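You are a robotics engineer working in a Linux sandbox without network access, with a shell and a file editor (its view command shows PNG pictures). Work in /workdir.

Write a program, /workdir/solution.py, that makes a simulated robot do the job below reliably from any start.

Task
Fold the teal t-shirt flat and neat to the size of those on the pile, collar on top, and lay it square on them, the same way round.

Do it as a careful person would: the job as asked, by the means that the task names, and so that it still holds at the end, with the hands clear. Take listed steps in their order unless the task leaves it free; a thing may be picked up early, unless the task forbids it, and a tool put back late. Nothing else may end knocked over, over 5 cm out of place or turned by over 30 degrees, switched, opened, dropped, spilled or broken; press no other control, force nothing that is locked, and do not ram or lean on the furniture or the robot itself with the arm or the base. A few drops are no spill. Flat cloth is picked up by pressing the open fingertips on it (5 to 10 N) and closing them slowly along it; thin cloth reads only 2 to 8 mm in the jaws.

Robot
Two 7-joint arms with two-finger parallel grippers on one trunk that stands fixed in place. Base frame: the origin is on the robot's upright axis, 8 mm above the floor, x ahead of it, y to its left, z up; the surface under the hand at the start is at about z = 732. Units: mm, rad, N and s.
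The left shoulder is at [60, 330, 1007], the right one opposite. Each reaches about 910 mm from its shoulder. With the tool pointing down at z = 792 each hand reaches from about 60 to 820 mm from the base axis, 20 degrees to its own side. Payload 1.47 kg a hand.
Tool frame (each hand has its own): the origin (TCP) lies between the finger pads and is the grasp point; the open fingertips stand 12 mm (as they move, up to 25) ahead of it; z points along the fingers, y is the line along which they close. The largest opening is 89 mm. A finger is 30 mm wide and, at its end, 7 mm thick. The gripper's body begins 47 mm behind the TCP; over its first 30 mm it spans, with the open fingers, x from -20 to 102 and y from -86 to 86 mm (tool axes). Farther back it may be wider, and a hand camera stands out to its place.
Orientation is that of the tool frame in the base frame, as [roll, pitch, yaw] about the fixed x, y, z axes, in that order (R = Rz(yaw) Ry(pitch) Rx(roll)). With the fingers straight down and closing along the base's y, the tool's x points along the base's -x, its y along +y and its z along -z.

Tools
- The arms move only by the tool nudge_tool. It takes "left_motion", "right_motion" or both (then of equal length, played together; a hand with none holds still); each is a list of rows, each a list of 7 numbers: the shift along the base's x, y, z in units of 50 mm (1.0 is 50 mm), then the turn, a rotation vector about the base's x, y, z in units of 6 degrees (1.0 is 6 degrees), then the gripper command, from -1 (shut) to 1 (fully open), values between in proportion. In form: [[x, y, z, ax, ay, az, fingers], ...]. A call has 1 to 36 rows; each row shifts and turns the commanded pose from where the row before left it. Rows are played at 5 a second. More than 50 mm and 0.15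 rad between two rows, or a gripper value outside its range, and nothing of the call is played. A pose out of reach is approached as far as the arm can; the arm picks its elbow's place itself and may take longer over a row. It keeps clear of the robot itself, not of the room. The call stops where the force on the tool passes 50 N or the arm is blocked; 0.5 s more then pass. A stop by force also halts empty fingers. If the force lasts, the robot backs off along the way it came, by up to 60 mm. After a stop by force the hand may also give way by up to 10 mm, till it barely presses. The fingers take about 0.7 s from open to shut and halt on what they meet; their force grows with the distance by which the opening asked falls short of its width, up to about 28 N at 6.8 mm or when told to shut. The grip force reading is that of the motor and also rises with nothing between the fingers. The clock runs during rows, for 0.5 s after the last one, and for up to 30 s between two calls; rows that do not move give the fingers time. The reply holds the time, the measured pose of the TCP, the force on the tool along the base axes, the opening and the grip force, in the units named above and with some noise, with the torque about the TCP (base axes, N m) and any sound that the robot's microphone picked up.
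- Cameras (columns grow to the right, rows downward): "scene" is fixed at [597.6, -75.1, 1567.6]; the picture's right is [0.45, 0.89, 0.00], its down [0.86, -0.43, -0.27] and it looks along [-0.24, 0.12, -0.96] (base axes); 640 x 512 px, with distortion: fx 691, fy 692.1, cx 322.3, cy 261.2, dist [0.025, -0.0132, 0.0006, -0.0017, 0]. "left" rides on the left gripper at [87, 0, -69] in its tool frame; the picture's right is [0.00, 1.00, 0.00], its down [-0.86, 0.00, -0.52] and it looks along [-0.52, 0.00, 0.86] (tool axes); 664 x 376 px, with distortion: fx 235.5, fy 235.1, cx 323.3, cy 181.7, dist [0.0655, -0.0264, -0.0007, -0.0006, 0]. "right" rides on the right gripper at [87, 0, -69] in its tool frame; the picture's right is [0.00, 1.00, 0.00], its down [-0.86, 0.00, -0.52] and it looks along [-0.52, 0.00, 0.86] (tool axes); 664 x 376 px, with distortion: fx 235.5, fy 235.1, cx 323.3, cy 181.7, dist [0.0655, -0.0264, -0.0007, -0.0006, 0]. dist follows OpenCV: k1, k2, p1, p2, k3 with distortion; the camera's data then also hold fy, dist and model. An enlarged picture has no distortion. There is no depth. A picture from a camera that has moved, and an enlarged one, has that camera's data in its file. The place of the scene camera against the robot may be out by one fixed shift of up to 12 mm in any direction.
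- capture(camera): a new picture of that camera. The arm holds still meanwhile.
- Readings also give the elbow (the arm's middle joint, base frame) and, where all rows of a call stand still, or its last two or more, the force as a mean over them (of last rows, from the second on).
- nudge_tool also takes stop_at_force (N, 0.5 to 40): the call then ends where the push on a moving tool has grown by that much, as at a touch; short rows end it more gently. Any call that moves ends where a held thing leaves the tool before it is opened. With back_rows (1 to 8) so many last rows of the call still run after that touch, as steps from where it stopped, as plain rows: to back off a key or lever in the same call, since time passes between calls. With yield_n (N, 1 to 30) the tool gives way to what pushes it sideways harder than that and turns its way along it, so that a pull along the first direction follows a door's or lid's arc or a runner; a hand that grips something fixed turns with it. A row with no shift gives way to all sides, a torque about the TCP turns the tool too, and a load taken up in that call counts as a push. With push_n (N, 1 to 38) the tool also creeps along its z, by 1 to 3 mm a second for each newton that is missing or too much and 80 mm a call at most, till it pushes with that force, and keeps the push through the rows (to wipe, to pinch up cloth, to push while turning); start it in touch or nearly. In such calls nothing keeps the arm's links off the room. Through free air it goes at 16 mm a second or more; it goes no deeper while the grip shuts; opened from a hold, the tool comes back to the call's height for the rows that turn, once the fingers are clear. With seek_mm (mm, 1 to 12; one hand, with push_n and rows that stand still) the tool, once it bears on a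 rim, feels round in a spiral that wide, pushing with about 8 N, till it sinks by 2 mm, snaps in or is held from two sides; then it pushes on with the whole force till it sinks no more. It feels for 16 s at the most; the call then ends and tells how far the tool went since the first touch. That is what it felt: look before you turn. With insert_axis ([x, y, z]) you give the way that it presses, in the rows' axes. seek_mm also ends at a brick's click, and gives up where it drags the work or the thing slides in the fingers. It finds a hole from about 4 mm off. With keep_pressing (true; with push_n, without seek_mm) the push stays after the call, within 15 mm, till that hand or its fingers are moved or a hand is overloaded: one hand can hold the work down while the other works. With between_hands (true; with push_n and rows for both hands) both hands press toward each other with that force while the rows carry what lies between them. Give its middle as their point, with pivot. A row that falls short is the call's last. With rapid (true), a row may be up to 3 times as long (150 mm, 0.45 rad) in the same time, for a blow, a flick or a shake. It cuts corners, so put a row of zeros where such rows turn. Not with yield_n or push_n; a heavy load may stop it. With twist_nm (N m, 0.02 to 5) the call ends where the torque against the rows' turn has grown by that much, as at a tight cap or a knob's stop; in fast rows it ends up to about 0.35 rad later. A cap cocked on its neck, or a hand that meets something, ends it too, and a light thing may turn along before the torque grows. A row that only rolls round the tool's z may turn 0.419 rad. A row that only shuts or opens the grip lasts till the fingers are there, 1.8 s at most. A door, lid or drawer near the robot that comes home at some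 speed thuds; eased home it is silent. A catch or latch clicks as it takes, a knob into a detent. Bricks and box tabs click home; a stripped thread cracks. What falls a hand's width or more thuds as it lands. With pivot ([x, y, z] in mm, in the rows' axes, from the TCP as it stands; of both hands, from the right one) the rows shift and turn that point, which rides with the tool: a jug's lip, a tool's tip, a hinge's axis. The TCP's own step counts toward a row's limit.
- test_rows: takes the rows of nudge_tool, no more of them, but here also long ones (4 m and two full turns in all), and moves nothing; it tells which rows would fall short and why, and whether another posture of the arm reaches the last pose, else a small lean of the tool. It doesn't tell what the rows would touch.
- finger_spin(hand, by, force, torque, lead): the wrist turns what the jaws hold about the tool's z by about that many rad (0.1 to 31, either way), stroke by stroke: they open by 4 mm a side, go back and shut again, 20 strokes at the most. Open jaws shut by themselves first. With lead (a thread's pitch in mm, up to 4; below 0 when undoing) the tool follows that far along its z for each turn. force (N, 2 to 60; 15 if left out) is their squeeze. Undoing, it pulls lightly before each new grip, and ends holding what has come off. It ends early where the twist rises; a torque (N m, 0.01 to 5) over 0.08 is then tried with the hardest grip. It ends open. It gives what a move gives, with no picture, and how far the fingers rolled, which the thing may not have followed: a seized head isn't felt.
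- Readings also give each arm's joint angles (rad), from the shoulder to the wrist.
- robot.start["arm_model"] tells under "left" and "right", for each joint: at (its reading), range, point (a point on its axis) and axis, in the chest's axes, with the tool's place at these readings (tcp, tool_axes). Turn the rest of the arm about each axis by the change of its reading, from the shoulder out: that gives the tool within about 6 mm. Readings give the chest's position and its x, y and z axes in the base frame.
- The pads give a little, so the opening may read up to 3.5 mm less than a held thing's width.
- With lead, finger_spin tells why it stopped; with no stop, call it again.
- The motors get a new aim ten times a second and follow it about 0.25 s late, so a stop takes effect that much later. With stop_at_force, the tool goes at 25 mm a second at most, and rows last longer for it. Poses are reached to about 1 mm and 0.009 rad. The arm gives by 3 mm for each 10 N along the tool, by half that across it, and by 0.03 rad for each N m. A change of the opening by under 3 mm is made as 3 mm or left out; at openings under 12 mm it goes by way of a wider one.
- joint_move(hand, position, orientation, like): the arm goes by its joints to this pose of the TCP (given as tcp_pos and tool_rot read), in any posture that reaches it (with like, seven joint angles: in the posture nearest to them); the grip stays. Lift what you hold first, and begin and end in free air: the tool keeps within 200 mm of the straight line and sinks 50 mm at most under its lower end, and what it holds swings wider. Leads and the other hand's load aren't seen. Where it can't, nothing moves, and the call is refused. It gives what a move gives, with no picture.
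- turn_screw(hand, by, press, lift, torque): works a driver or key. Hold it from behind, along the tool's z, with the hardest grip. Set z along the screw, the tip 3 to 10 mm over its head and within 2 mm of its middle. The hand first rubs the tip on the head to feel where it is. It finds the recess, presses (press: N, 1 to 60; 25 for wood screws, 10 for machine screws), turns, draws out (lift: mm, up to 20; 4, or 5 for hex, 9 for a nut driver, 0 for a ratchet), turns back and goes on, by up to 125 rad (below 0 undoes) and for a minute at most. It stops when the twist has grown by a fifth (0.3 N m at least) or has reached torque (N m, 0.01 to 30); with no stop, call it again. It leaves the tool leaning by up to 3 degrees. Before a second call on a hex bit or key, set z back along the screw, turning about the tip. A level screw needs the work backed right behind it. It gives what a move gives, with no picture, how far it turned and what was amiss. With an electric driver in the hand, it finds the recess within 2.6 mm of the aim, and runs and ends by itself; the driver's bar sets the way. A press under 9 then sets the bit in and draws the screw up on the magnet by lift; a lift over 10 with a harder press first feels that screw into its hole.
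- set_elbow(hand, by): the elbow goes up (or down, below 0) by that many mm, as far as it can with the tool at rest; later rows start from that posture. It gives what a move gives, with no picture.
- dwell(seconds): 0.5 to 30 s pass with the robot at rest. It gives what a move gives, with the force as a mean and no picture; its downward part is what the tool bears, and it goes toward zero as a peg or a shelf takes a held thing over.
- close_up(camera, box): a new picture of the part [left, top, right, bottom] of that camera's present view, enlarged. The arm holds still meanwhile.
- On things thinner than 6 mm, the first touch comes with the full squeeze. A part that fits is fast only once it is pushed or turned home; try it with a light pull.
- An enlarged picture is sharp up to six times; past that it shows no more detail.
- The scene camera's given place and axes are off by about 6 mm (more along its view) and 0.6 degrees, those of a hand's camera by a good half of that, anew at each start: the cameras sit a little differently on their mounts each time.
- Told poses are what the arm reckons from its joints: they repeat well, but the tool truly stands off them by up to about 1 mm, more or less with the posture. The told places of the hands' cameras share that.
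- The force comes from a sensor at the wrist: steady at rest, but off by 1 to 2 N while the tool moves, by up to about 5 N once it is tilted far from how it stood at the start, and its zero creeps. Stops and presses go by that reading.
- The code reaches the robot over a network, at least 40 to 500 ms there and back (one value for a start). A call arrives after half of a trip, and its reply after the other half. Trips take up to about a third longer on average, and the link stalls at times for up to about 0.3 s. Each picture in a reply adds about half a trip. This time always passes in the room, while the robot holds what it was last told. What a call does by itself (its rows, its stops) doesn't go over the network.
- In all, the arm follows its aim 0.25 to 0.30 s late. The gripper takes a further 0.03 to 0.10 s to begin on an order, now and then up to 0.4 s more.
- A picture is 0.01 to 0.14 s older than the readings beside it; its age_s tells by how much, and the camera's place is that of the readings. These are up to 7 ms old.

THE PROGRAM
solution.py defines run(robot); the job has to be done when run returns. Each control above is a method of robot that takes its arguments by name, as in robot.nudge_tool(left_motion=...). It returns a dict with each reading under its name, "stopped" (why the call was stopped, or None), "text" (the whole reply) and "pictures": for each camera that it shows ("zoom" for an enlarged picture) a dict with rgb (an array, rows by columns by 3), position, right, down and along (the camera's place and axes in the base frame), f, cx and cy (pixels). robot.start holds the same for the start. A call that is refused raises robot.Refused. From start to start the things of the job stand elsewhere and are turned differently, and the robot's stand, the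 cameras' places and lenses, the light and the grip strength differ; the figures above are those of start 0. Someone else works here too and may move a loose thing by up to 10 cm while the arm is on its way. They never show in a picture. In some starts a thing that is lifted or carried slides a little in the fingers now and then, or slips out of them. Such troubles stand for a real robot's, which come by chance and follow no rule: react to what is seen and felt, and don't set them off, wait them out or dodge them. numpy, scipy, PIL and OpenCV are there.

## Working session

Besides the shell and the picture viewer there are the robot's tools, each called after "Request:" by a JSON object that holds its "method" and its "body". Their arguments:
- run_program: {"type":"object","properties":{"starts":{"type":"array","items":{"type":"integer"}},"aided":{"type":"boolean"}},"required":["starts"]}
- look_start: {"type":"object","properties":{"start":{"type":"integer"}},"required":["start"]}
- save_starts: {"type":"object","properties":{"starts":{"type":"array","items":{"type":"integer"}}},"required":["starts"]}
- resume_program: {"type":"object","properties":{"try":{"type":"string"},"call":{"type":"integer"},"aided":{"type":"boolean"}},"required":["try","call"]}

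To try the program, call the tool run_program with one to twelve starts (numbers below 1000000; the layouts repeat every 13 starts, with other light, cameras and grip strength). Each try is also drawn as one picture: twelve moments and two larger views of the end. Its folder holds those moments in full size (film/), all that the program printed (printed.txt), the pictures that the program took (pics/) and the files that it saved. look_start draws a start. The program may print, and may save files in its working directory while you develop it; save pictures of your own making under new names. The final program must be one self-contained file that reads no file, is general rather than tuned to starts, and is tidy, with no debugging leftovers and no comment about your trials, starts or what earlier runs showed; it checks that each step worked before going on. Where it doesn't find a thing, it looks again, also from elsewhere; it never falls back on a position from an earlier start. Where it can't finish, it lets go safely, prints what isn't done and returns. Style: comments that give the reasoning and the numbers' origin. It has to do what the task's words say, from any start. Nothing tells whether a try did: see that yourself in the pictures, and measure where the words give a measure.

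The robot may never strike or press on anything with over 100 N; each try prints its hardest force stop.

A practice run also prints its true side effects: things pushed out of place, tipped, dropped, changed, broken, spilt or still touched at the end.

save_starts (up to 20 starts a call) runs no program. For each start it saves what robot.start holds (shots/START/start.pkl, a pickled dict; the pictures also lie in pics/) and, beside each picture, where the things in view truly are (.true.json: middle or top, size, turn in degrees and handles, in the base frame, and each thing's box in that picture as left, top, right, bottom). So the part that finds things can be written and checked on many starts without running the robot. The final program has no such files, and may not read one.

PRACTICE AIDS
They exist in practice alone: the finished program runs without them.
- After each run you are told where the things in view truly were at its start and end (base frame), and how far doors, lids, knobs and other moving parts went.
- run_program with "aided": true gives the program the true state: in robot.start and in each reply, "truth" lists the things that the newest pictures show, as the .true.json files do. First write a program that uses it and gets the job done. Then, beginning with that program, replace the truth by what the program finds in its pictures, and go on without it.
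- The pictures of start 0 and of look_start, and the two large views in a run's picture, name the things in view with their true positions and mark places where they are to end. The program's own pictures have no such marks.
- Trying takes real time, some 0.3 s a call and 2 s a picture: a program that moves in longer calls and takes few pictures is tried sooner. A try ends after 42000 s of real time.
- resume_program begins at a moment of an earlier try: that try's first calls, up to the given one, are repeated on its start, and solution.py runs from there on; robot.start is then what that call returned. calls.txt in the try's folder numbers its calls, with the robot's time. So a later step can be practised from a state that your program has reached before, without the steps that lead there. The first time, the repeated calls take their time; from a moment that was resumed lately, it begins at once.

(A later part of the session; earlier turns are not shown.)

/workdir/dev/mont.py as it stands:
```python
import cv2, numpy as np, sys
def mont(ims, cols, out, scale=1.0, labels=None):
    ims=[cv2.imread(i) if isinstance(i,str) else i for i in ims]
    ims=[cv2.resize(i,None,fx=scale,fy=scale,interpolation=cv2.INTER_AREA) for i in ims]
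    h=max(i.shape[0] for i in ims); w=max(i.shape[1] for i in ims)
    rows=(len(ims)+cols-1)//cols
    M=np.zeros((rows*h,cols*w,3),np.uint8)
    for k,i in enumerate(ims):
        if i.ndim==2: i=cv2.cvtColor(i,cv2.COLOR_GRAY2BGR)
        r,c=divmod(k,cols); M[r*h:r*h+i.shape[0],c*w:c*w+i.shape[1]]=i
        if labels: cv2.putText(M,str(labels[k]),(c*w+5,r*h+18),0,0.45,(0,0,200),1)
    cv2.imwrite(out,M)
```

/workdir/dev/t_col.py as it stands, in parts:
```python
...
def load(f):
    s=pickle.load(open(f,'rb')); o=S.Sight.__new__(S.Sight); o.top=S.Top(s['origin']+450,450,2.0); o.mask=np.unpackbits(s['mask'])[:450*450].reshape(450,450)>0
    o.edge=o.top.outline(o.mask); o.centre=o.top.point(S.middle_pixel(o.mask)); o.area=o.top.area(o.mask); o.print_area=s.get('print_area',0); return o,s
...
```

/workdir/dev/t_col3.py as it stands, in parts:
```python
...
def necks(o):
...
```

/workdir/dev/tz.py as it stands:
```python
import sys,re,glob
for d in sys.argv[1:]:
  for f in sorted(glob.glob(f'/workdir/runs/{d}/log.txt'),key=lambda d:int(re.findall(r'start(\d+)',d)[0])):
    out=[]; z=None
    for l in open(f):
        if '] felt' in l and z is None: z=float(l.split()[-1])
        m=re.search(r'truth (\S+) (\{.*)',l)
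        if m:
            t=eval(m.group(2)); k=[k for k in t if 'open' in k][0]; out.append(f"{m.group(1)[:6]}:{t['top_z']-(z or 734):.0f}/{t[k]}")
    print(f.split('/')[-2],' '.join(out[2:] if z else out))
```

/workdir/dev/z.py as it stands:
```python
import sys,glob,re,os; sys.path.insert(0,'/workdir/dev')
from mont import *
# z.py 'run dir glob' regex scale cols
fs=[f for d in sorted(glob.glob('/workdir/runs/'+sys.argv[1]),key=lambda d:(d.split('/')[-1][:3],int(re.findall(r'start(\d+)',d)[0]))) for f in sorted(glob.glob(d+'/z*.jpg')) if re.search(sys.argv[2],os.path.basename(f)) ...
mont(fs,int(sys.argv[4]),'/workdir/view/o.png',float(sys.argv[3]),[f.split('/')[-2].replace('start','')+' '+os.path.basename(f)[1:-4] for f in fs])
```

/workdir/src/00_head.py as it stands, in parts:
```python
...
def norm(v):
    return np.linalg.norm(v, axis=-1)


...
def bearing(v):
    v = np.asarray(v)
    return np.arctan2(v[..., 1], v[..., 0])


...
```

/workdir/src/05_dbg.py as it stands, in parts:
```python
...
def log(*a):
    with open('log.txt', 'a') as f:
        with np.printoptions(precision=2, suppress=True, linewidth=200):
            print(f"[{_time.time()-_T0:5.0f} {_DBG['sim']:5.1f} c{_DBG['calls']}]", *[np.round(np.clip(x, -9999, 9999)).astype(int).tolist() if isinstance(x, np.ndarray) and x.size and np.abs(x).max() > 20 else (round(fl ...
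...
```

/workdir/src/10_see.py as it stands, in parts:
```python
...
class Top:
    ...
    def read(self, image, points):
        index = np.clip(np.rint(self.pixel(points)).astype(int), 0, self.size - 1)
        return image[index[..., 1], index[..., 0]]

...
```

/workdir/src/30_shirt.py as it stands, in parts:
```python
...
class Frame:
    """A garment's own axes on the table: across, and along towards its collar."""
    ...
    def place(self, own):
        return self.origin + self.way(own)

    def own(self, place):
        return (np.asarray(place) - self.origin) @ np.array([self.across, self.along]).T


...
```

Request:
{"method": "run_program", "body": {"starts": [0,1,3,4,5,6,7,8,9,11,12,13], "aided": true}}

```text
start 0: the program ran to its end; ended at 191 s after 94 calls; force stops 0; side effects: none; picture: runs/020_start0/film.png
truly, at the start (base frame, mm): teal t-shirt middle [540.0, 31.0, 758.0], its own corners (two of the hem, then the upper outer ends) [[553.0, 16.0, 734.0], [552.0, 83.0, 734.0], [550.0, 125.0, 738.0], [562.0, -66.0, 733.0]], the middle of its top edge [597.0, 131.0, 734.0], 24% lying open; folded orange t-shirt middle [463.0, -245.0, 764.0], turned -102.0 degrees; folded white t-shirt middle [472.0, -248.0, 742.0], turned -104.0 degrees
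truly, at the end (base frame, mm): teal t-shirt middle [593.0, 103.0, 738.0], its own corners (two of the hem, then the upper outer ends) [[818.0, 162.0, 747.0], [800.0, 96.0, 750.0], [518.0, -96.0, 734.0], [493.0, 70.0, 741.0]], the middle of its top edge [393.0, 122.0, 734.0], 64% lying open; folded orange t-shirt middle [463.0, -245.0, 764.0], turned -102.0 degrees; folded white t-shirt middle [472.0, -248.0, 742.0], turned -104.0 degrees
Not done: the left hand has no cloth

start 1: the program crashed; ended at 119 s after 59 calls; force stops 0; side effects: none; picture: runs/020_start1/film.png
truly, at the start (base frame, mm): teal t-shirt middle [583.0, -67.0, 766.0], its own corners (two of the hem, then the upper outer ends) [[602.0, -67.0, 742.0], [549.0, -26.0, 742.0], [516.0, 0.0, 746.0], [671.0, -112.0, 741.0]], the middle of its top edge [541.0, 40.0, 742.0], 24% lying open; folded orange t-shirt middle [546.0, -301.0, 772.0], turned -60.0 degrees; folded white t-shirt middle [552.0, -295.0, 751.0], turned -62.0 degrees
truly, at the end (base frame, mm): teal t-shirt middle [659.0, 78.0, 748.0], its own corners (two of the hem, then the upper outer ends) [[457.0, -7.0, 758.0], [452.0, 181.0, 743.0], [732.0, 261.0, 763.0], [739.0, 98.0, 756.0]], the middle of its top edge [840.0, 55.0, 742.0], 70% lying open; folded orange t-shirt middle [546.0, -301.0, 772.0], turned -60.0 degrees; folded white t-shirt middle [552.0, -295.0, 751.0], turned -62.0 degrees
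Traceback (most recent call last):
  File "solution.py", line 1408, in run
    sight = job.fold_sides(sight, shirt)
  File "solution.py", line 1325, in fold_sides
    log('widths', [[round(sight.reach(shirt, (s, 0), v - 10, v + 10)) for v in (15, 100, 200, 300, 385)] for s in (1, -1)]) #D
                    ~~~~~^^^^^^^^^^^^^^^^^^^^^^^^^^^^^^^^^^^^^^^^^^^^
OverflowError: cannot convert float infinity to integer

start 3: the program ran to its end; ended at 199 s after 87 calls; force stops 0; side effects: none; picture: runs/020_start3/film.png
truly, at the start (base frame, mm): teal t-shirt middle [378.0, -57.0, 769.0], its own corners (two of the hem, then the upper outer ends) [[396.0, -63.0, 745.0], [360.0, -7.0, 745.0], [337.0, 29.0, 749.0], [446.0, -128.0, 744.0]], the middle of its top edge [374.0, 58.0, 745.0], 24% lying open; folded orange t-shirt middle [446.0, -394.0, 775.0], turned -98.0 degrees; folded white t-shirt middle [456.0, -397.0, 753.0], turned -101.0 degrees
truly, at the end (base frame, mm): teal t-shirt middle [501.0, -10.0, 747.0], its own corners (two of the hem, then the upper outer ends) [[689.0, -148.0, 765.0], [426.0, -273.0, 746.0], [240.0, 20.0, 749.0], [670.0, 178.0, 749.0]], the middle of its top edge [446.0, 176.0, 745.0], 94% lying open; folded orange t-shirt middle [446.0, -394.0, 775.0], turned -98.0 degrees
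Not done: the shirt would not lie flat

start 4: the program ran to its end; ended at 173 s after 69 calls; force stops 0; side effects: none; picture: runs/020_start4/film.png
truly, at the start (base frame, mm): teal t-shirt middle [581.0, 59.0, 761.0], its own corners (two of the hem, then the upper outer ends) [[600.0, 58.0, 737.0], [549.0, 102.0, 737.0], [517.0, 129.0, 741.0], [667.0, 10.0, 737.0]], the middle of its top edge [544.0, 168.0, 737.0], 24% lying open; folded orange t-shirt middle [639.0, -298.0, 767.0], turned -101.0 degrees
truly, at the end (base frame, mm): teal t-shirt middle [578.0, 96.0, 739.0], its own corners (two of the hem, then the upper outer ends) [[811.0, 242.0, 743.0], [782.0, -36.0, 743.0], [429.0, -55.0, 748.0], [482.0, 330.0, 749.0]], the middle of its top edge [392.0, 100.0, 737.0], 92% lying open
Not done: the left hand has no cloth

start 5: the program ran to its end; ended at 156 s after 87 calls; force stops 0; side effects: none; picture: runs/020_start5/film.png
truly, at the start (base frame, mm): teal t-shirt middle [573.0, -106.0, 757.0], its own corners (two of the hem, then the upper outer ends) [[589.0, -116.0, 732.0], [568.0, -53.0, 732.0], [554.0, -13.0, 736.0], [622.0, -192.0, 732.0]], the middle of its top edge [597.0, 6.0, 733.0], 24% lying open; folded orange t-shirt middle [534.0, -350.0, 762.0], turned -83.0 degrees; folded white t-shirt middle [545.0, -343.0, 741.0], turned -85.0 degrees
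truly, at the end (base frame, mm): teal t-shirt middle [627.0, 4.0, 739.0], its own corners (two of the hem, then the upper outer ends) [[601.0, 227.0, 746.0], [681.0, 210.0, 748.0], [548.0, -77.0, 753.0], [662.0, -105.0, 743.0]], the middle of its top edge [626.0, -188.0, 733.0], 51% lying open
Not done: the hands cannot fold the shirt in half where it lies

start 6: the program ran to its end; ended at 108 s after 52 calls; force stops 0; side effects: none; picture: runs/020_start6/film.png
truly, at the start (base frame, mm): teal t-shirt middle [510.0, -10.0, 762.0], its own corners (two of the hem, then the upper outer ends) [[528.0, -14.0, 737.0], [487.0, 38.0, 737.0], [460.0, 71.0, 741.0], [585.0, -74.0, 737.0]], the middle of its top edge [494.0, 104.0, 737.0], 24% lying open; folded orange t-shirt middle [471.0, -217.0, 767.0], turned -106.0 degrees; folded white t-shirt middle [480.0, -214.0, 746.0], turned -108.0 degrees
truly, at the end (base frame, mm): teal t-shirt middle [558.0, 101.0, 741.0], its own corners (two of the hem, then the upper outer ends) [[349.0, 130.0, 758.0], [389.0, 274.0, 743.0], [734.0, 294.0, 739.0], [573.0, -133.0, 746.0]], the middle of its top edge [741.0, 33.0, 738.0], 84% lying open; folded orange t-shirt middle [471.0, -217.0, 767.0], turned -106.0 degrees; folded white t-shirt middle [480.0, -214.0, 746.0], turned -108.0 degrees
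Not done: the hands cannot get to the cloth there

start 7: the program ran to its end; ended at 156 s after 68 calls; force stops 0; side effects: none; picture: runs/020_start7/film.png
truly, at the start (base frame, mm): teal t-shirt middle [517.0, -64.0, 771.0], its own corners (two of the hem, then the upper outer ends) [[534.0, -74.0, 747.0], [510.0, -11.0, 747.0], [495.0, 28.0, 751.0], [570.0, -148.0, 746.0]], the middle of its top edge [537.0, 49.0, 747.0], 24% lying open; folded orange t-shirt middle [613.0, -346.0, 777.0], turned -68.0 degrees; folded white t-shirt middle [621.0, -339.0, 756.0], turned -70.0 degrees
truly, at the end (base frame, mm): teal t-shirt middle [583.0, 58.0, 755.0], its own corners (two of the hem, then the upper outer ends) [[650.0, 235.0, 759.0], [672.0, 189.0, 763.0], [498.0, -6.0, 760.0], [575.0, -1.0, 764.0]], the middle of its top edge [530.0, -97.0, 747.0], 45% lying open
Not done: the hands cannot fold the shirt in half where it lies

start 8: the program ran to its end; ended at 184 s after 77 calls; force stops 0; side effects: none; picture: runs/020_start8/film.png
truly, at the start (base frame, mm): teal t-shirt middle [640.0, 20.0, 759.0], its own corners (two of the hem, then the upper outer ends) [[655.0, 9.0, 735.0], [638.0, 73.0, 735.0], [626.0, 114.0, 739.0], [684.0, -69.0, 735.0]], the middle of its top edge [670.0, 131.0, 735.0], 24% lying open; folded orange t-shirt middle [712.0, -269.0, 765.0], turned -72.0 degrees; folded white t-shirt middle [721.0, -257.0, 744.0], turned -75.0 degrees
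truly, at the end (base frame, mm): teal t-shirt middle [656.0, 221.0, 738.0], its own corners (two of the hem, then the upper outer ends) [[456.0, 324.0, 744.0], [741.0, 413.0, 756.0], [887.0, 192.0, 736.0], [481.0, 23.0, 740.0]], the middle of its top edge [739.0, 42.0, 736.0], 87% lying open
Not done: the shirt would not lie flat

start 9: the program ran to its end; ended at 193 s after 103 calls; force stops 0; side effects: none; picture: runs/020_start9/film.png
truly, at the start (base frame, mm): teal t-shirt middle [586.0, 18.0, 761.0], its own corners (two of the hem, then the upper outer ends) [[605.0, 16.0, 736.0], [557.0, 63.0, 736.0], [527.0, 92.0, 740.0], [669.0, -36.0, 736.0]], the middle of its top edge [556.0, 129.0, 736.0], 24% lying open; folded orange t-shirt middle [541.0, -379.0, 766.0], turned -70.0 degrees; folded white t-shirt middle [549.0, -371.0, 745.0], turned -73.0 degrees
truly, at the end (base frame, mm): teal t-shirt middle [537.0, -387.0, 793.0], its own corners (two of the hem, then the upper outer ends) [[595.0, -322.0, 789.0], [627.0, -404.0, 786.0], [515.0, -358.0, 791.0], [564.0, -407.0, 796.0]], the middle of its top edge [645.0, -366.0, 778.0], 27% lying open; folded orange t-shirt middle [541.0, -379.0, 766.0], turned -70.0 degrees; folded white t-shirt middle [549.0, -371.0, 745.0], turned -73.0 degrees

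start 11: the program ran to its end; ended at 174 s after 74 calls; force stops 0; side effects: none; picture: runs/020_start11/film.png
truly, at the start (base frame, mm): teal t-shirt middle [516.0, 141.0, 769.0], its own corners (two of the hem, then the upper outer ends) [[535.0, 140.0, 745.0], [486.0, 186.0, 745.0], [455.0, 214.0, 749.0], [599.0, 89.0, 744.0]], the middle of its top edge [484.0, 252.0, 745.0], 24% lying open; folded orange t-shirt middle [533.0, -142.0, 775.0], turned -79.0 degrees; folded white t-shirt middle [544.0, -131.0, 753.0], turned -81.0 degrees
truly, at the end (base frame, mm): teal t-shirt middle [513.0, 254.0, 752.0], its own corners (two of the hem, then the upper outer ends) [[540.0, 457.0, 761.0], [563.0, 395.0, 758.0], [440.0, 171.0, 755.0], [527.0, 180.0, 760.0]], the middle of its top edge [504.0, 79.0, 745.0], 48% lying open; folded orange t-shirt middle [533.0, -142.0, 775.0], turned -79.0 degrees
Not done: the hands cannot fold the shirt in half where it lies

start 12: the program ran to its end; ended at 120 s after 57 calls; force stops 0; side effects: none; picture: runs/020_start12/film.png
truly, at the start (base frame, mm): teal t-shirt middle [543.0, 49.0, 770.0], its own corners (two of the hem, then the upper outer ends) [[555.0, 35.0, 745.0], [551.0, 101.0, 746.0], [547.0, 143.0, 750.0], [569.0, -47.0, 745.0]], the middle of its top edge [594.0, 152.0, 746.0], 24% lying open; folded orange t-shirt middle [557.0, -343.0, 775.0], turned -83.0 degrees; folded white t-shirt middle [568.0, -331.0, 754.0], turned -85.0 degrees
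truly, at the end (base frame, mm): teal t-shirt middle [628.0, 51.0, 750.0], its own corners (two of the hem, then the upper outer ends) [[402.0, -11.0, 754.0], [411.0, 162.0, 754.0], [768.0, 162.0, 758.0], [724.0, 67.0, 762.0]], the middle of its top edge [820.0, 27.0, 746.0], 70% lying open; folded orange t-shirt middle [557.0, -343.0, 775.0], turned -83.0 degrees
Not done: stopped in row 7 (left hand): the arm was blocked (arm near the other arm); the commanded pose is now the measured one

start 13: the program ran to its end; ended at 189 s after 103 calls; force stops 0; side effects: none; picture: runs/020_start13/film.png
truly, at the start (base frame, mm): teal t-shirt middle [408.0, -256.0, 776.0], its own corners (two of the hem, then the upper outer ends) [[420.0, -271.0, 751.0], [419.0, -204.0, 751.0], [418.0, -162.0, 755.0], [429.0, -353.0, 751.0]], the middle of its top edge [464.0, -156.0, 751.0], 24% lying open; folded orange t-shirt middle [330.0, -532.0, 781.0], turned -102.0 degrees; folded white t-shirt middle [339.0, -535.0, 760.0], turned -104.0 degrees
truly, at the end (base frame, mm): teal t-shirt middle [318.0, -532.0, 807.0], its own corners (two of the hem, then the upper outer ends) [[409.0, -511.0, 800.0], [379.0, -581.0, 797.0], [316.0, -521.0, 801.0], [310.0, -551.0, 807.0]], the middle of its top edge [428.0, -545.0, 793.0], 27% lying open; folded orange t-shirt middle [330.0, -532.0, 781.0], turned -102.0 degrees; folded white t-shirt middle [339.0, -535.0, 760.0], turned -104.0 degrees
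```

```bash
cd /workdir; HALF=155 python3 dev/sheet.py 020 'v(0[3-9]|1[01])' 0.55 0,4,8,5,7,12,1,11,3,6,9,13
```

```text
(no output)
```

View /workdir/view/o.png

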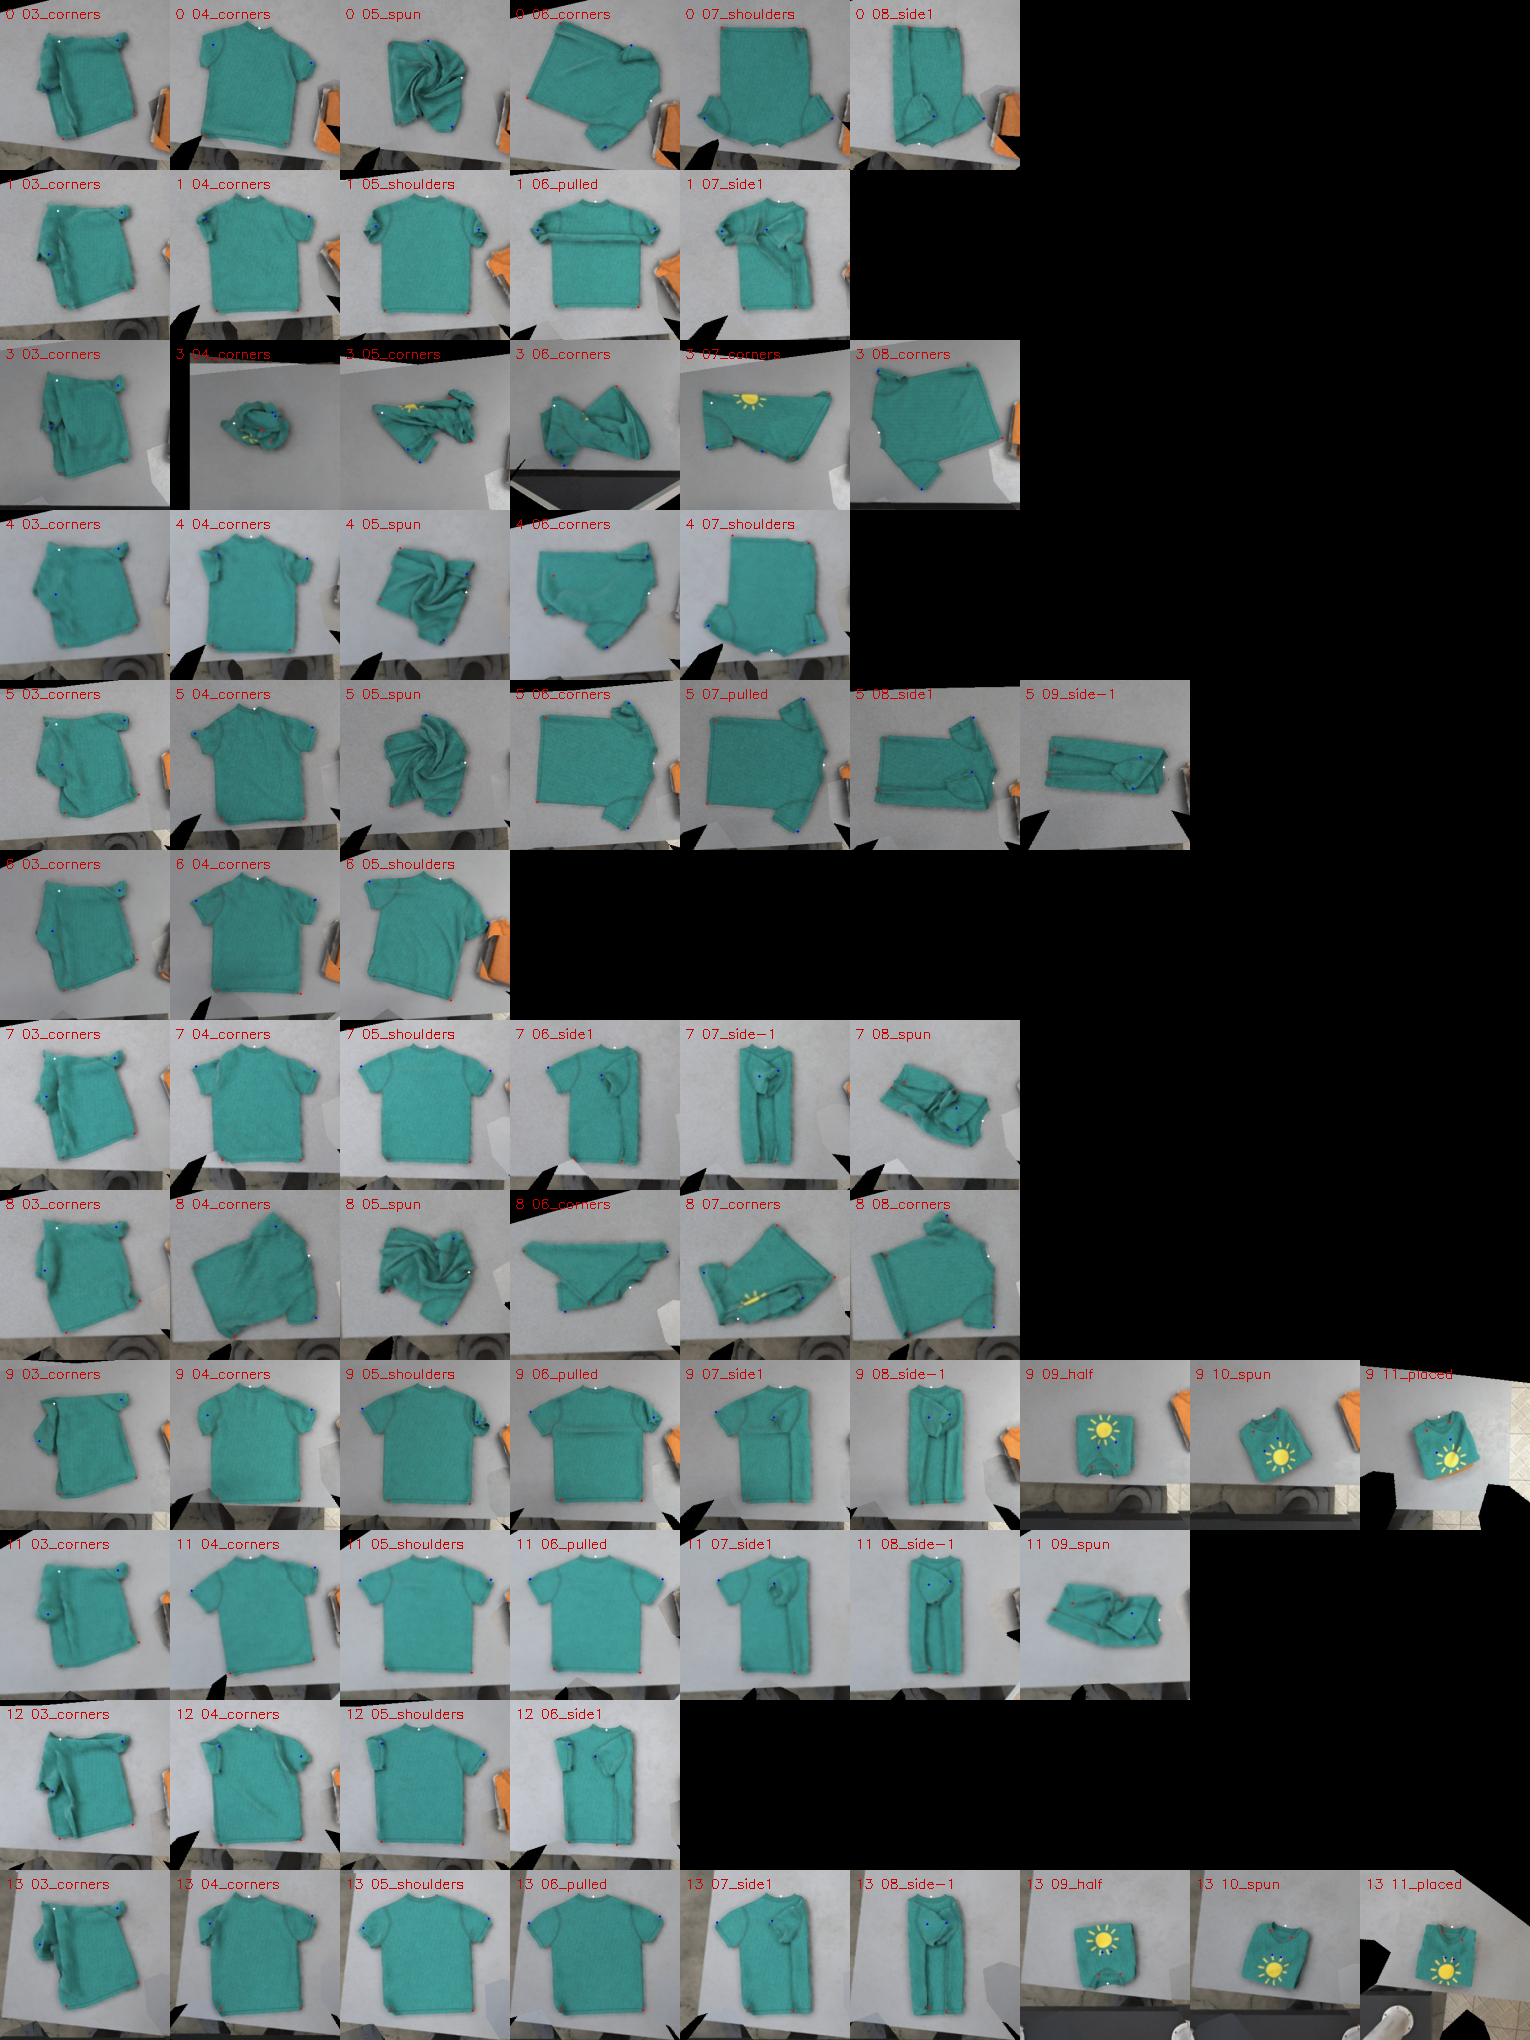

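```bash
cd /workdir; L() { grep -v truth runs/020_start$1/log.txt | sed -E 's/^\[ *[0-9]+ +/[/; s/ q \[.*\]( SHORT)?/\1/' | cut -c1-170; }; L 3 | grep -B9 -A3 -m1 setback; echo; L 12 | grep -B9 -m1 "blocked"; grep -B3 -m1 blocked runs/020_start12/log.txt | cut -c1-200 | head -3; echo; L 6 | grep -A12 "by shoulders" | head -14; echo; L 8 | grep -E "lays|lay |grips|no way|test" | head -12; python3 dev/tz.py '020_start9' 020_start13;  python3 dev/z.py '020_start[91]*' 'z(08_side-1|09_half|10_spun|11)' 0.5 5
```

```text
[71.0 c33]   r 5 [358, -143, 747] w 40.0 F [-0.5 -0.9  3.5]
[71.0 c33]    ! stopped in row 5 (right hand): the force on the tool changed by as much as was asked
[73.5 c34]   l 6 [327, 77, 746] w 3.6 F [-2.1  0.4  6.5]
[73.5 c34]   r 6 [375, -132, 747] w 4.4 F [-1.4 -1.1 10.3]
[77.0 c35]   l 13 [718, 108, 1199] w 3.9 F [-0.6 -0.3  0.4]
[77.0 c35]   r 13 [717, -100, 1200] w 3.9 F [-0.4 -1.   0.8]
[80.1 c36]   l 23 [718, 156, 1198] w 3.9 F [-0.6 -0.4  0.6] 0.07
[80.1 c36]   r 23 [718, -148, 1201] w 0.0 F [-0.2 -1.1  1. ] 0.09
[80.1 c36]    ! stopped in row 10 (right hand): the force on the tool changed by as much as was asked
[80.1 c36] setback the right hand has no cloth
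[83.6 c37]   l 14 [596, 162, 821] w 3.9 F [-0.4  0.   1.5]
[83.6 c37]   r 14 [595, -138, 1200] w 0.0 F [-0.2 -1.   0.6]
[85.3 c38]   l 5 [595, 163, 925] w 35.1 F [-0.2 -0.2  1.3]

[104.4 c48]   r 13 [714, 60, 761] w 2.3 F [ 0.2 -0.7 -0.2]
[108.3 c49]   l 11 [547, 185, 1145] w 88.9 F [-0.1  0.4  0.1]
[108.3 c49]   r 11 [547, -150, 1145] w 88.9 F [ 1.1 -0.5 -0.7]
[108.3 c51] look side1 103564.0 0.0 True
[108.3 c52] widths [[89, 91, 88, 90, 87], [153, 155, 160, 180, 177]]
[108.3 c52] side [array([-153.,   35.]), array([-190.,  358.])]
[108.3 c53] grips 1.36 [('right', 0, 0, 28), ('left', 0, 12, 37)]
[112.9 c54]   r 16 [451, 127, 885] w 27.4 F [-4.3  0.7 -4.1] 0.1
[112.9 c54]   l 16 [738, 212, 894] w 27.0 F [-0.1  2.7 -3.1] 0.07
[112.9 c54]    ! stops so far: 1 / stopped in row 7 (left hand): the arm was blocked (arm near the other arm)
[ 1100 108.3 c53] grips 1.36 [('right', 0, 0, 28), ('left', 0, 12, 37)]
[ 1102 112.9 c54]   r 16 [451, 127, 885] w 27.4 F [-4.3  0.7 -4.1] q [ 0.4  0.5  0.5  1.7 -0.3  1.   1. ] SHORT [10, -35, 142] 0.1
[ 1102 112.9 c54]   l 16 [738, 212, 894] w 27.0 F [-0.1  2.7 -3.1] q [-2.8 -0.6  3.   1.5  0.1  0.8  0.1] SHORT [-31, 15, 147] 0.07

[77.4 c38] by shoulders
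[77.4 c38] lays [(12, 90, 1), (16, 80, 1), (20, 70, 1), (26, 100, 1), (41, 59, 1)]
[77.4 c39] grips 1.5 [('left', -37, 0, 0), ('right', 87, 35, 36)]
[77.4 c39] lay [689, 127] 90.0 [-1.  0.] 285.34
[81.9 c40]   l 15 [632, 348, 739] w 3.2 F [0.5 1.9 7.1]
[81.9 c40]   r 15 [708, 79, 748] w 2.4 F [1.3 0.8 4. ]
[85.5 c41]   l 11 [290, 267, 1145] w 3.2 F [-0.2 -0.2 -0.5]
[85.5 c41]   r 11 [293, -3, 1154] w 1.9 F [-0.2  0.3 -1.5]
[87.6 c42]   l 7 [290, 306, 1145] w 3.2 F [-0.4 -1.9 -0.4]
[87.6 c42]   r 7 [293, -41, 1154] w 1.9 F [-0.1  1.9 -1.6]
[87.6 c42] span 343.34
[94.6 c43]   l 28 [429, 285, 1140] w 88.8 F [0.3 0.5 0.3]
[94.6 c43]   r 28 [436, -52, 1132] w 88.3 F [-0.5  0.  -1. ]

[31.0 c17] lays [(24, 90, 1), (30, 80, 1), (31, 100, 1), (43, 90, -1), (43, 70, 1)]
[31.0 c18] grips 1.69 [('left', -74, 0, 18), ('right', -51, 0, 39)]
[31.0 c18] lay [823, 131] 90.0 [-1.  0.] 232.43
[64.6 c27] lays [(189, 70, -1), (192, 20, -1), (209, 50, -1), (218, 59, -1), (231, 80, -1)]
[64.6 c27] no way [24, 24] 0 0
[64.6 c28] grips 1.76 [('left', 69, 0, 0), ('right', -52, 0, 21)]
[64.6 c28] lay [598, 371] 20.0 [ 0.34 -0.94] 231.11
[103.2 c44] lays [(135, 70, 1), (144, 59, 1), (154, 80, 1), (180, 90, 1), (201, 50, 1)]
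[103.2 c44] lays [(19, 90, 1), (26, 100, 1), (28, 80, 1), (36, 90, -1), (40, 70, 1)]
[103.2 c45] grips 1.87 [('left', -55, 30, 29), ('right', 105, 0, 27)]
[103.2 c45] lay [793, 161] 90.0 [-1.  0.] 331.75
[131.7 c55] lays [(189, 70, -1), (192, 20, -1), (209, 50, -1), (218, 59, -1), (231, 80, -1)]
020_start9 corner:39/0.68 corner:27/0.92 should:28/0.96 pulled:28/0.95 side1:25/0.75 side-1:37/0.54 half:35/0.3 spun:35/0.31 placed:90/0.27
020_start13 corner:42/0.69 corner:25/0.92 should:23/0.97 pulled:22/0.99 side1:38/0.75 side-1:37/0.55 half:39/0.3 spun:40/0.3 placed:88/0.27
```

View /workdir/view/o.png

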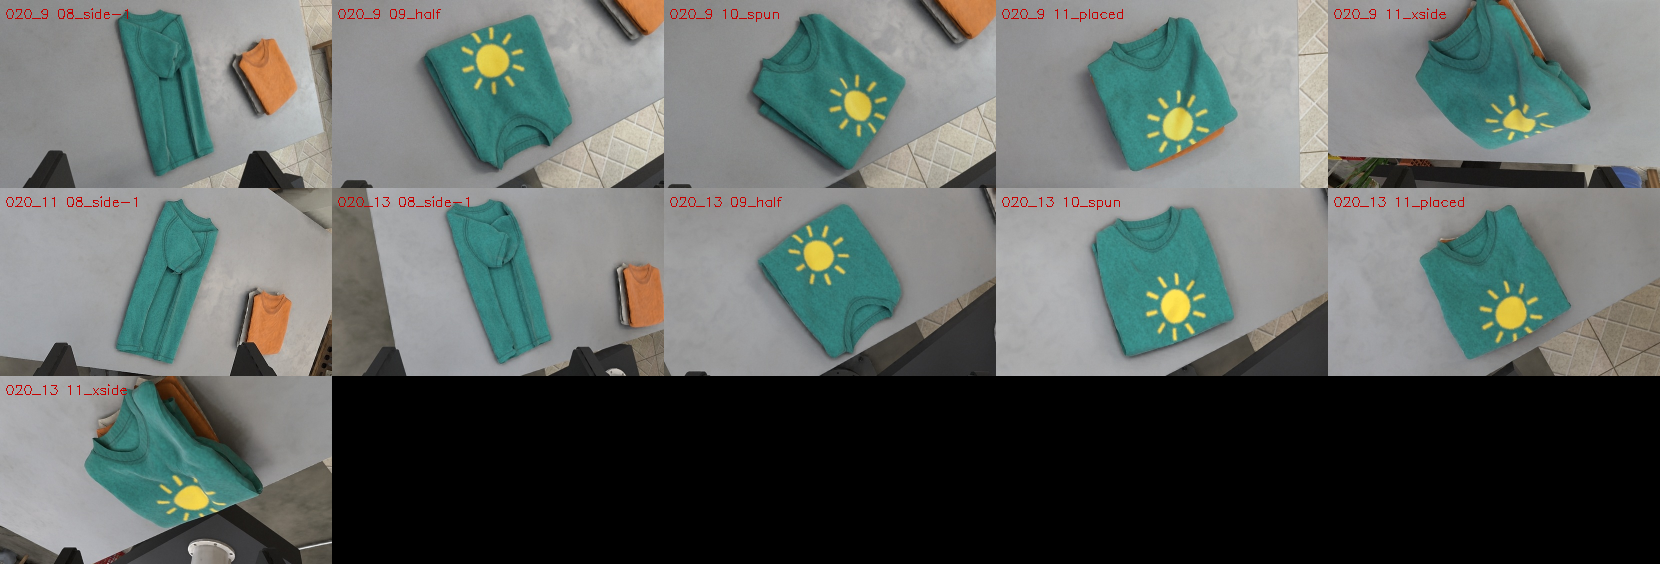

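```bash
cd /workdir && ls runs/020_start13/film; python3 - <<'E'
import cv2,numpy as np
ims=[]
for s in (9,13):
    im=cv2.imread(f'/workdir/runs/020_start{s}/film.png'); print(im.shape); ims.append(im[-int(im.shape[0]*0.42):])
cv2.imwrite('/workdir/view/o.png',np.vstack(ims))
E
for s in 9 13; do grep -E "\] (half|packet|placed|spin|widths) " runs/020_start$s/log.txt | cut -c18-; grep -A8 "\] packet" runs/020_start$s/log.txt | grep -oE " [lr] [0-9]+ .* F \[[^]]*\]"; done
```

```text
00_0s.png
01_14s.png
02_25s.png
03_46s.png
04_59s.png
05_77s.png
06_94s.png
07_110s.png
08_127s.png
09_154s.png
10_175s.png
11_189s.png
(1000, 1280, 3)
(1000, 1280, 3)
 widths [[94, 94, 94, 91, 93], [152, 157, 161, 249, 151]]
 widths [[98, 93, 101, 107, 104], [93, 93, 89, 85, 84]]
 half 421.84 0 [array([ 69., 410.]), array([-75., 412.])]
 spin right [440, -28] [438, -31] 7.49
 packet 221.78 198.0 206.32 -7.83 5.37
 placed [-100, -99] [112, 115]
 r 15 [519, -54, 743] w 7.6 F [ 1.  -1.6  8. ]
 l 15 [467, 43, 742] w 7.6 F [-1.7  1.6  6.1]
 r 7 [460, -89, 892] w 6.9 F [-0.1  0.2  0.1]
 l 7 [404, 15, 893] w 7.3 F [-0.1  0.  -0.2]
 r 13 [435, -482, 977] w 6.9 F [ 0.3  0.2 -0.4]
 l 13 [395, -371, 977] w 7.3 F [-0.2 -0.1  0. ]
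 r 13 [609, -419, 790] w 6.9 F [ 0.5 -0.4  2.7]
 widths [[89, 91, 90, 88, 83], [147, 162, 162, 244, 183]]
 widths [[94, 98, 104, 103, 90], [90, 93, 95, 95, 92]]
 half 435.32 0 [array([ 71., 419.]), array([-75., 427.])]
 spin right [372, -33] [386, -31] 9.64
 packet 226.96 205.0 208.1 2.89 5.3
 placed [-106, -108] [106, 113]
 r 14 [418, -96, 757] w 7.6 F [-0.7 -2.8 11.2]
 l 14 [443, 9, 757] w 7.6 F [-0.3  1.5  5.3]
 r 6 [352, -84, 903] w 7.1 F [-0.1 -0.1 -0.5]
 l 6 [380, 28, 904] w 7.1 F [-0.6  0.2  0.8]
 r 18 [182, -560, 989] w 7.1 F [ 0.  -0.1 -0.5]
 l 18 [206, -446, 990] w 7.1 F [-0.7 -0.4  1.7]
 r 13 [359, -595, 807] w 7.1 F [ 0.3 -0.1  1.1]
```

View /workdir/view/o.png

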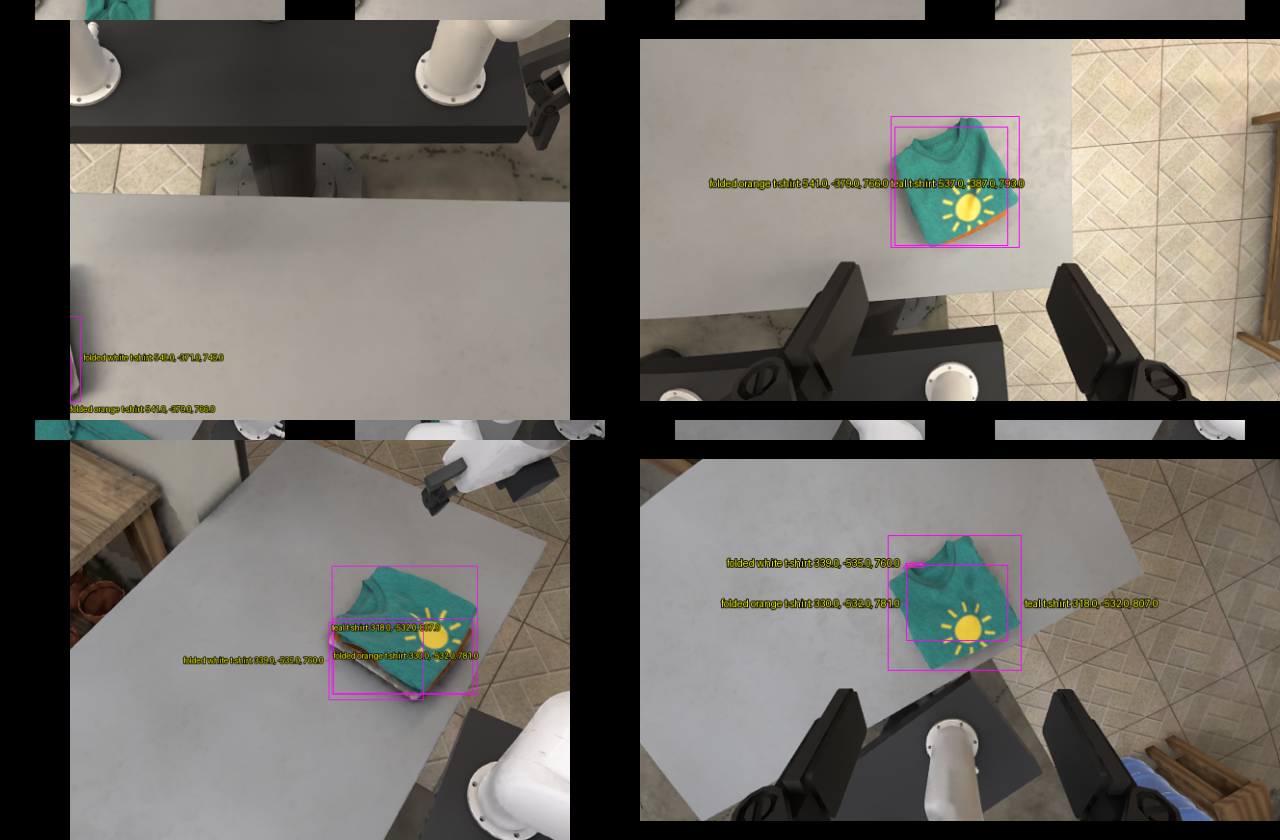

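```bash
cd /workdir && cat > dev/pinch.py <<'E'
import sys,re,glob
rows=[]
for f in sorted(glob.glob(f'/workdir/runs/{sys.argv[1]}/log.txt')):
    g=None; what=''
    for l in open(f):
        m=re.search(r'\] (by \w+|side|half|packet|pull) ',l+' ') or re.search(r'\] (by \w+)',l)
        if m: what=m.group(1)
        m=re.search(r'\] grips \S+ (.*)',l)
        if m: g={h[0][0]:[f.split('/')[-2],what,h,[]] for h in eval(m.group(1))}; rows+=g.values()
        m=re.search(r'\]   ([lr]) \d+ \[.*?\] w (\S+) F \[(.*?)\]',l)
        if m and g and m.group(1) in g and float(m.group(2))<20: g[m.group(1)][3].append((float(m.group(2)),float(m.group(3).split()[2])))
for r in sorted(rows,key=lambda r:(r[1],r[2][2])):
    if r[3] and (abs(r[2][2])>=int(sys.argv[2]) or min(w for w,_ in r[3])<1): print(r[0][2:],r[1],*r[2],'F',r[3][0][1],'w',[w for w,_ in r[3]])
E
python3 dev/pinch.py '020*' 23; for s in 0 1 4 5 6 7 9 11 12 13; do echo $s $(grep -h "flat?" runs/020_start$s/log.txt | tail -2 | cut -c24-); done; cat > dev/t_neck.py <<'E'
import sys; sys.path.insert(0,'/workdir/dev'); from t_col3 import *
G=[];B=[]
for f in sorted(glob.glob('/workdir/runs/0*/s[01][0-9].pkl')):
    o,s=load(f)
    if s.get('name') not in('corners','hem','tips','shoulders') or not s['truth']: continue
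    for fr,gap,deep,drops,c in necks(o):
        if not(0.7<gap/94<1.3 and 4<deep<28 and min(drops)>2 and max(drops)<45 and c[1]<-165 and abs(c[0])<80): continue
        ax=Frame(o.centre,bearing(fr.origin-o.centre)); sym=o.top.read(o.mask,ax.place(ax.own(o.top.xy[o.mask])*S.MIRROR)).mean()
        (G if norm(fr.origin-s['truth']['neck'][:2])<35 else B).append((round(sym,2),f[14:-4],round(gap),round(deep,1),np.round(drops).tolist(),np.round(c).tolist()))
print(len(G),[float(g[0]) for g in sorted(G)][:30])
for b in sorted(B): print(*b)
E
python3 dev/t_neck.py
```

```text
0_start3 by corners right -53 0 0 F 10.3 w [4.4, 3.9, 0.0, 0.0]
0_start8 by corners left -33 24 23 F 3.2 w [2.8, 2.8, 2.8]
0_start0 by corners right 50 30 29 F 3.3 w [4.3, 2.8, 2.8]
0_start5 by corners left -55 30 29 F 4.4 w [3.1, 2.9, 2.9]
0_start8 by corners left -55 30 29 F 4.0 w [3.7, 3.7, 4.0]
0_start4 by shoulders right 16 24 23 F 3.9 w [4.3, 4.3, 4.3]
0_start11 by shoulders right 70 30 29 F 1.7 w [2.3, 2.0, 2.3]
0_start6 by shoulders right 87 35 36 F 4.0 w [2.4, 1.9, 1.9]
0_start9 half left -75 30 30 F 4.5 w [2.3, 2.3]
0_start5 pull right 45 36 36 F 4.5 w [2.3]
0_start0 side left -14 0 28 F 4.0 w [0.0]
0_start12 side right 0 0 28 F 0.0 w [0.0]
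0_start12 side left 0 12 37 F 0.0 w [0.0]
0_start4 side left -1 12 33 F 0.0 w [0.0]
0_start5 side left -63 24 45 F 3.3 w [2.3, 2.3]
0_start0 side left 0 29 40 F 2.6 w [1.9, 1.9]
0_start11 side right 30 30 50 F 1.8 w [2.0, 2.0]
0_start5 side right 40 41 65 F 5.3 w [2.3, 2.3]
0_start0 side right 30 42 60 F 2.4 w [2.5, 2.5]
0_start4 side right 14 42 55 F -1.9 w [0.0]
0 3.53 6.34 [227, 176] 132632.0 True 2.35 2.83 [243, 248] 144860.0 True
1 4.12 6.74 [222, 192] 133984.0 True 3.13 4.95 [221, 219] 142100.0 True
4 15.18 18.93 [157, 201] 109464.0 True 4.11 6.3 [247, 200] 135880.0 True
5 17.95 22.05 [136, 145] 74740.0 False 2.53 3.5 [240, 226] 139488.0 True
6 4.18 4.73 [214, 233] 135276.0 True 4.27 5.57 [219, 247] 136864.0 True
7 5.88 6.61 [224, 227] 132996.0 True 3.55 4.1 [235, 247] 141780.0 True
9 4.22 5.89 [227, 205] 137884.0 True 2.7 4.36 [219, 246] 142856.0 True
11 4.45 4.21 [232, 241] 139088.0 True 3.04 3.71 [237, 253] 143644.0 True
12 3.88 8.75 [205, 184] 129236.0 True 2.23 5.17 [242, 194] 138136.0 True
13 3.91 5.73 [229, 193] 138340.0 True 3.47 4.14 [241, 241] 147000.0 True
76 [0.79, 0.83, 0.84, 0.84, 0.84, 0.85, 0.86, 0.88, 0.88, 0.88, 0.89, 0.89, 0.89, 0.89, 0.89, 0.89, 0.9, 0.9, 0.9, 0.9, 0.9, 0.91, 0.91, 0.91, 0.91, 0.91, 0.91, 0.92, 0.92, 0.92]
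0.7 015_start10/s04 96 4.8 [33.0, 6.0] [42.0, -171.0]
0.78 018_start6/s04 121 12.5 [22.0, 40.0] [-6.0, -167.0]
0.79 020_start7/s05 120 4.8 [7.0, 27.0] [-31.0, -207.0]
0.8 020_start0/s07 89 5.4 [4.0, 24.0] [-12.0, -213.0]
0.8 020_start0/s07 105 4.9 [29.0, 4.0] [18.0, -218.0]
0.8 020_start6/s04 96 5.1 [35.0, 6.0] [-1.0, -218.0]
0.8 020_start6/s04 114 8.9 [4.0, 21.0] [-11.0, -205.0]
0.81 018_start0/s06 117 5.1 [26.0, 14.0] [-37.0, -206.0]
0.81 018_start5/s04 102 7.5 [40.0, 5.0] [15.0, -220.0]
0.81 020_start0/s04 120 7.8 [5.0, 26.0] [0.0, -208.0]
0.81 020_start11/s04 112 5.1 [37.0, 3.0] [14.0, -216.0]
0.81 020_start11/s04 121 9.2 [2.0, 22.0] [-27.0, -205.0]
0.81 020_start13/s05 122 5.6 [39.0, 4.0] [20.0, -223.0]
0.82 018_start0/s04 72 6.6 [30.0, 7.0] [-2.0, -220.0]
0.82 018_start6/s08 94 10.2 [27.0, 7.0] [13.0, -189.0]
0.82 020_start0/s04 98 4.4 [38.0, 3.0] [2.0, -225.0]
0.82 020_start0/s06 109 5.7 [5.0, 29.0] [-5.0, -208.0]
0.82 020_start1/s04 109 6.0 [38.0, 6.0] [6.0, -223.0]
0.82 020_start9/s04 108 6.1 [36.0, 4.0] [4.0, -223.0]
0.83 018_start11/s04 102 4.3 [3.0, 34.0] [-28.0, -203.0]
0.83 018_start12/s04 101 4.1 [6.0, 3.0] [22.0, -184.0]
0.83 018_start3/s04 117 7.3 [26.0, 4.0] [14.0, -194.0]
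0.83 018_start7/s04 115 5.4 [23.0, 5.0] [17.0, -196.0]
0.83 020_start1/s05 104 5.3 [11.0, 24.0] [-25.0, -217.0]
0.83 020_start1/s05 114 5.3 [29.0, 8.0] [19.0, -220.0]
0.83 020_start12/s04 118 6.6 [4.0, 20.0] [2.0, -207.0]
0.84 020_start8/s04 107 4.4 [2.0, 16.0] [-8.0, -196.0]
0.86 018_start4/s06 66 10.0 [5.0, 21.0] [26.0, -168.0]
0.93 018_start6/s05 111 5.8 [21.0, 5.0] [-6.0, -173.0]
```

```bash
cd /workdir && cat > dev/L.sh <<'E'
grep -v truth /workdir/runs/$1/log.txt | sed -E 's/^\[ *[0-9]+ +/[/; s/array//g' | cut -c1-${2:-170}
E
bash dev/L.sh 020_start4 | grep -A6 "\] side"; grep felt runs/020_start4/log.txt;  bash dev/L.sh 020_start0 | grep -A4 "\] side" | tail -5;  grep felt runs/020_start0/log.txt; python3 dev/z.py '020_start[04]' 'z0(7_sh|8_side)' 0.7 3
```

```text
[160.1 c64] side [([155.,  35.]), ([245., 312.])]
[160.1 c65] grips 2.28 [('left', -1, 12, 33), ('right', 14, 42, 55)]
[165.4 c66]   l 16 [710, 252, 938] w 48.1 F [ 0.1  0.  -0.1] q [-2.2 -0.8  1.9  1.6  1.   1.1 -0.5] SHORT [-68, 18, 200] 0.16
[165.4 c66]   r 16 [530, 195, 949] w 48.1 F [-1.  -0.1 -2.1] q [ 3.1 -1.2 -1.6  1.7 -1.8  1.3  1.5] SHORT [24, -136, 204] 0.14
[165.4 c66]    ! right hand out of reach, approached as far as the arm can: row 4 (row 4: joint 1 at its end (1 is at the shoulder); short by 11.0 mm and 0.0 rad)
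[168.3 c67]   l 19 [719, 248, 912] w 0.0 F [0.1 0.1 0. ] q [-3.  -0.5  3.1  1.6  0.2  0.8 -0. ] SHORT [-56, 111, 161] 0.58
[168.3 c67]   r 19 [530, 195, 949] w 0.0 F [-1.1 -0.5 -1.9] q [ 3.1 -1.2 -1.6  1.7 -1.8  1.3  1.5] SHORT [30, 143, 191] 0.41
[   13  16.9 c7] felt 735.52 735.86
[   23  28.9 c12] felt 777.86 774.04
[161.6 c70] side [([-149.,   35.]), ([-238.,  306.])]
[161.6 c71] test right hand would fall short: row 6, 7, 8, 9, 10 (row 6: joint 6, 7 at its end (1 is at the shoulder); short by 36.0 mm and 0.087 rad; another posture of 
[161.6 c72] test right hand would fall short: row 1, 4, 5, 6, 7, 8, 9, 10 (row 1: joint 6, 7 at its end (1 is at the shoulder); short by 3.0 mm and 0.017 rad; another pos
[161.6 c73] test right hand would fall short: row 6, 7, 8, 9, 10 (row 6: joint 6, 7 at its end (1 is at the shoulder); short by 16.0 mm and 0.035 rad; another posture of 
[161.6 c74] test left hand would fall short: row 7 (row 7: the arm would meet the other arm; short by 9.0 mm and 0.07 rad; another posture of the arm reaches the last pos
[   11  14.2 c7] felt 711.58 732.63
[   20  24.2 c12] felt 774.63 773.61
```

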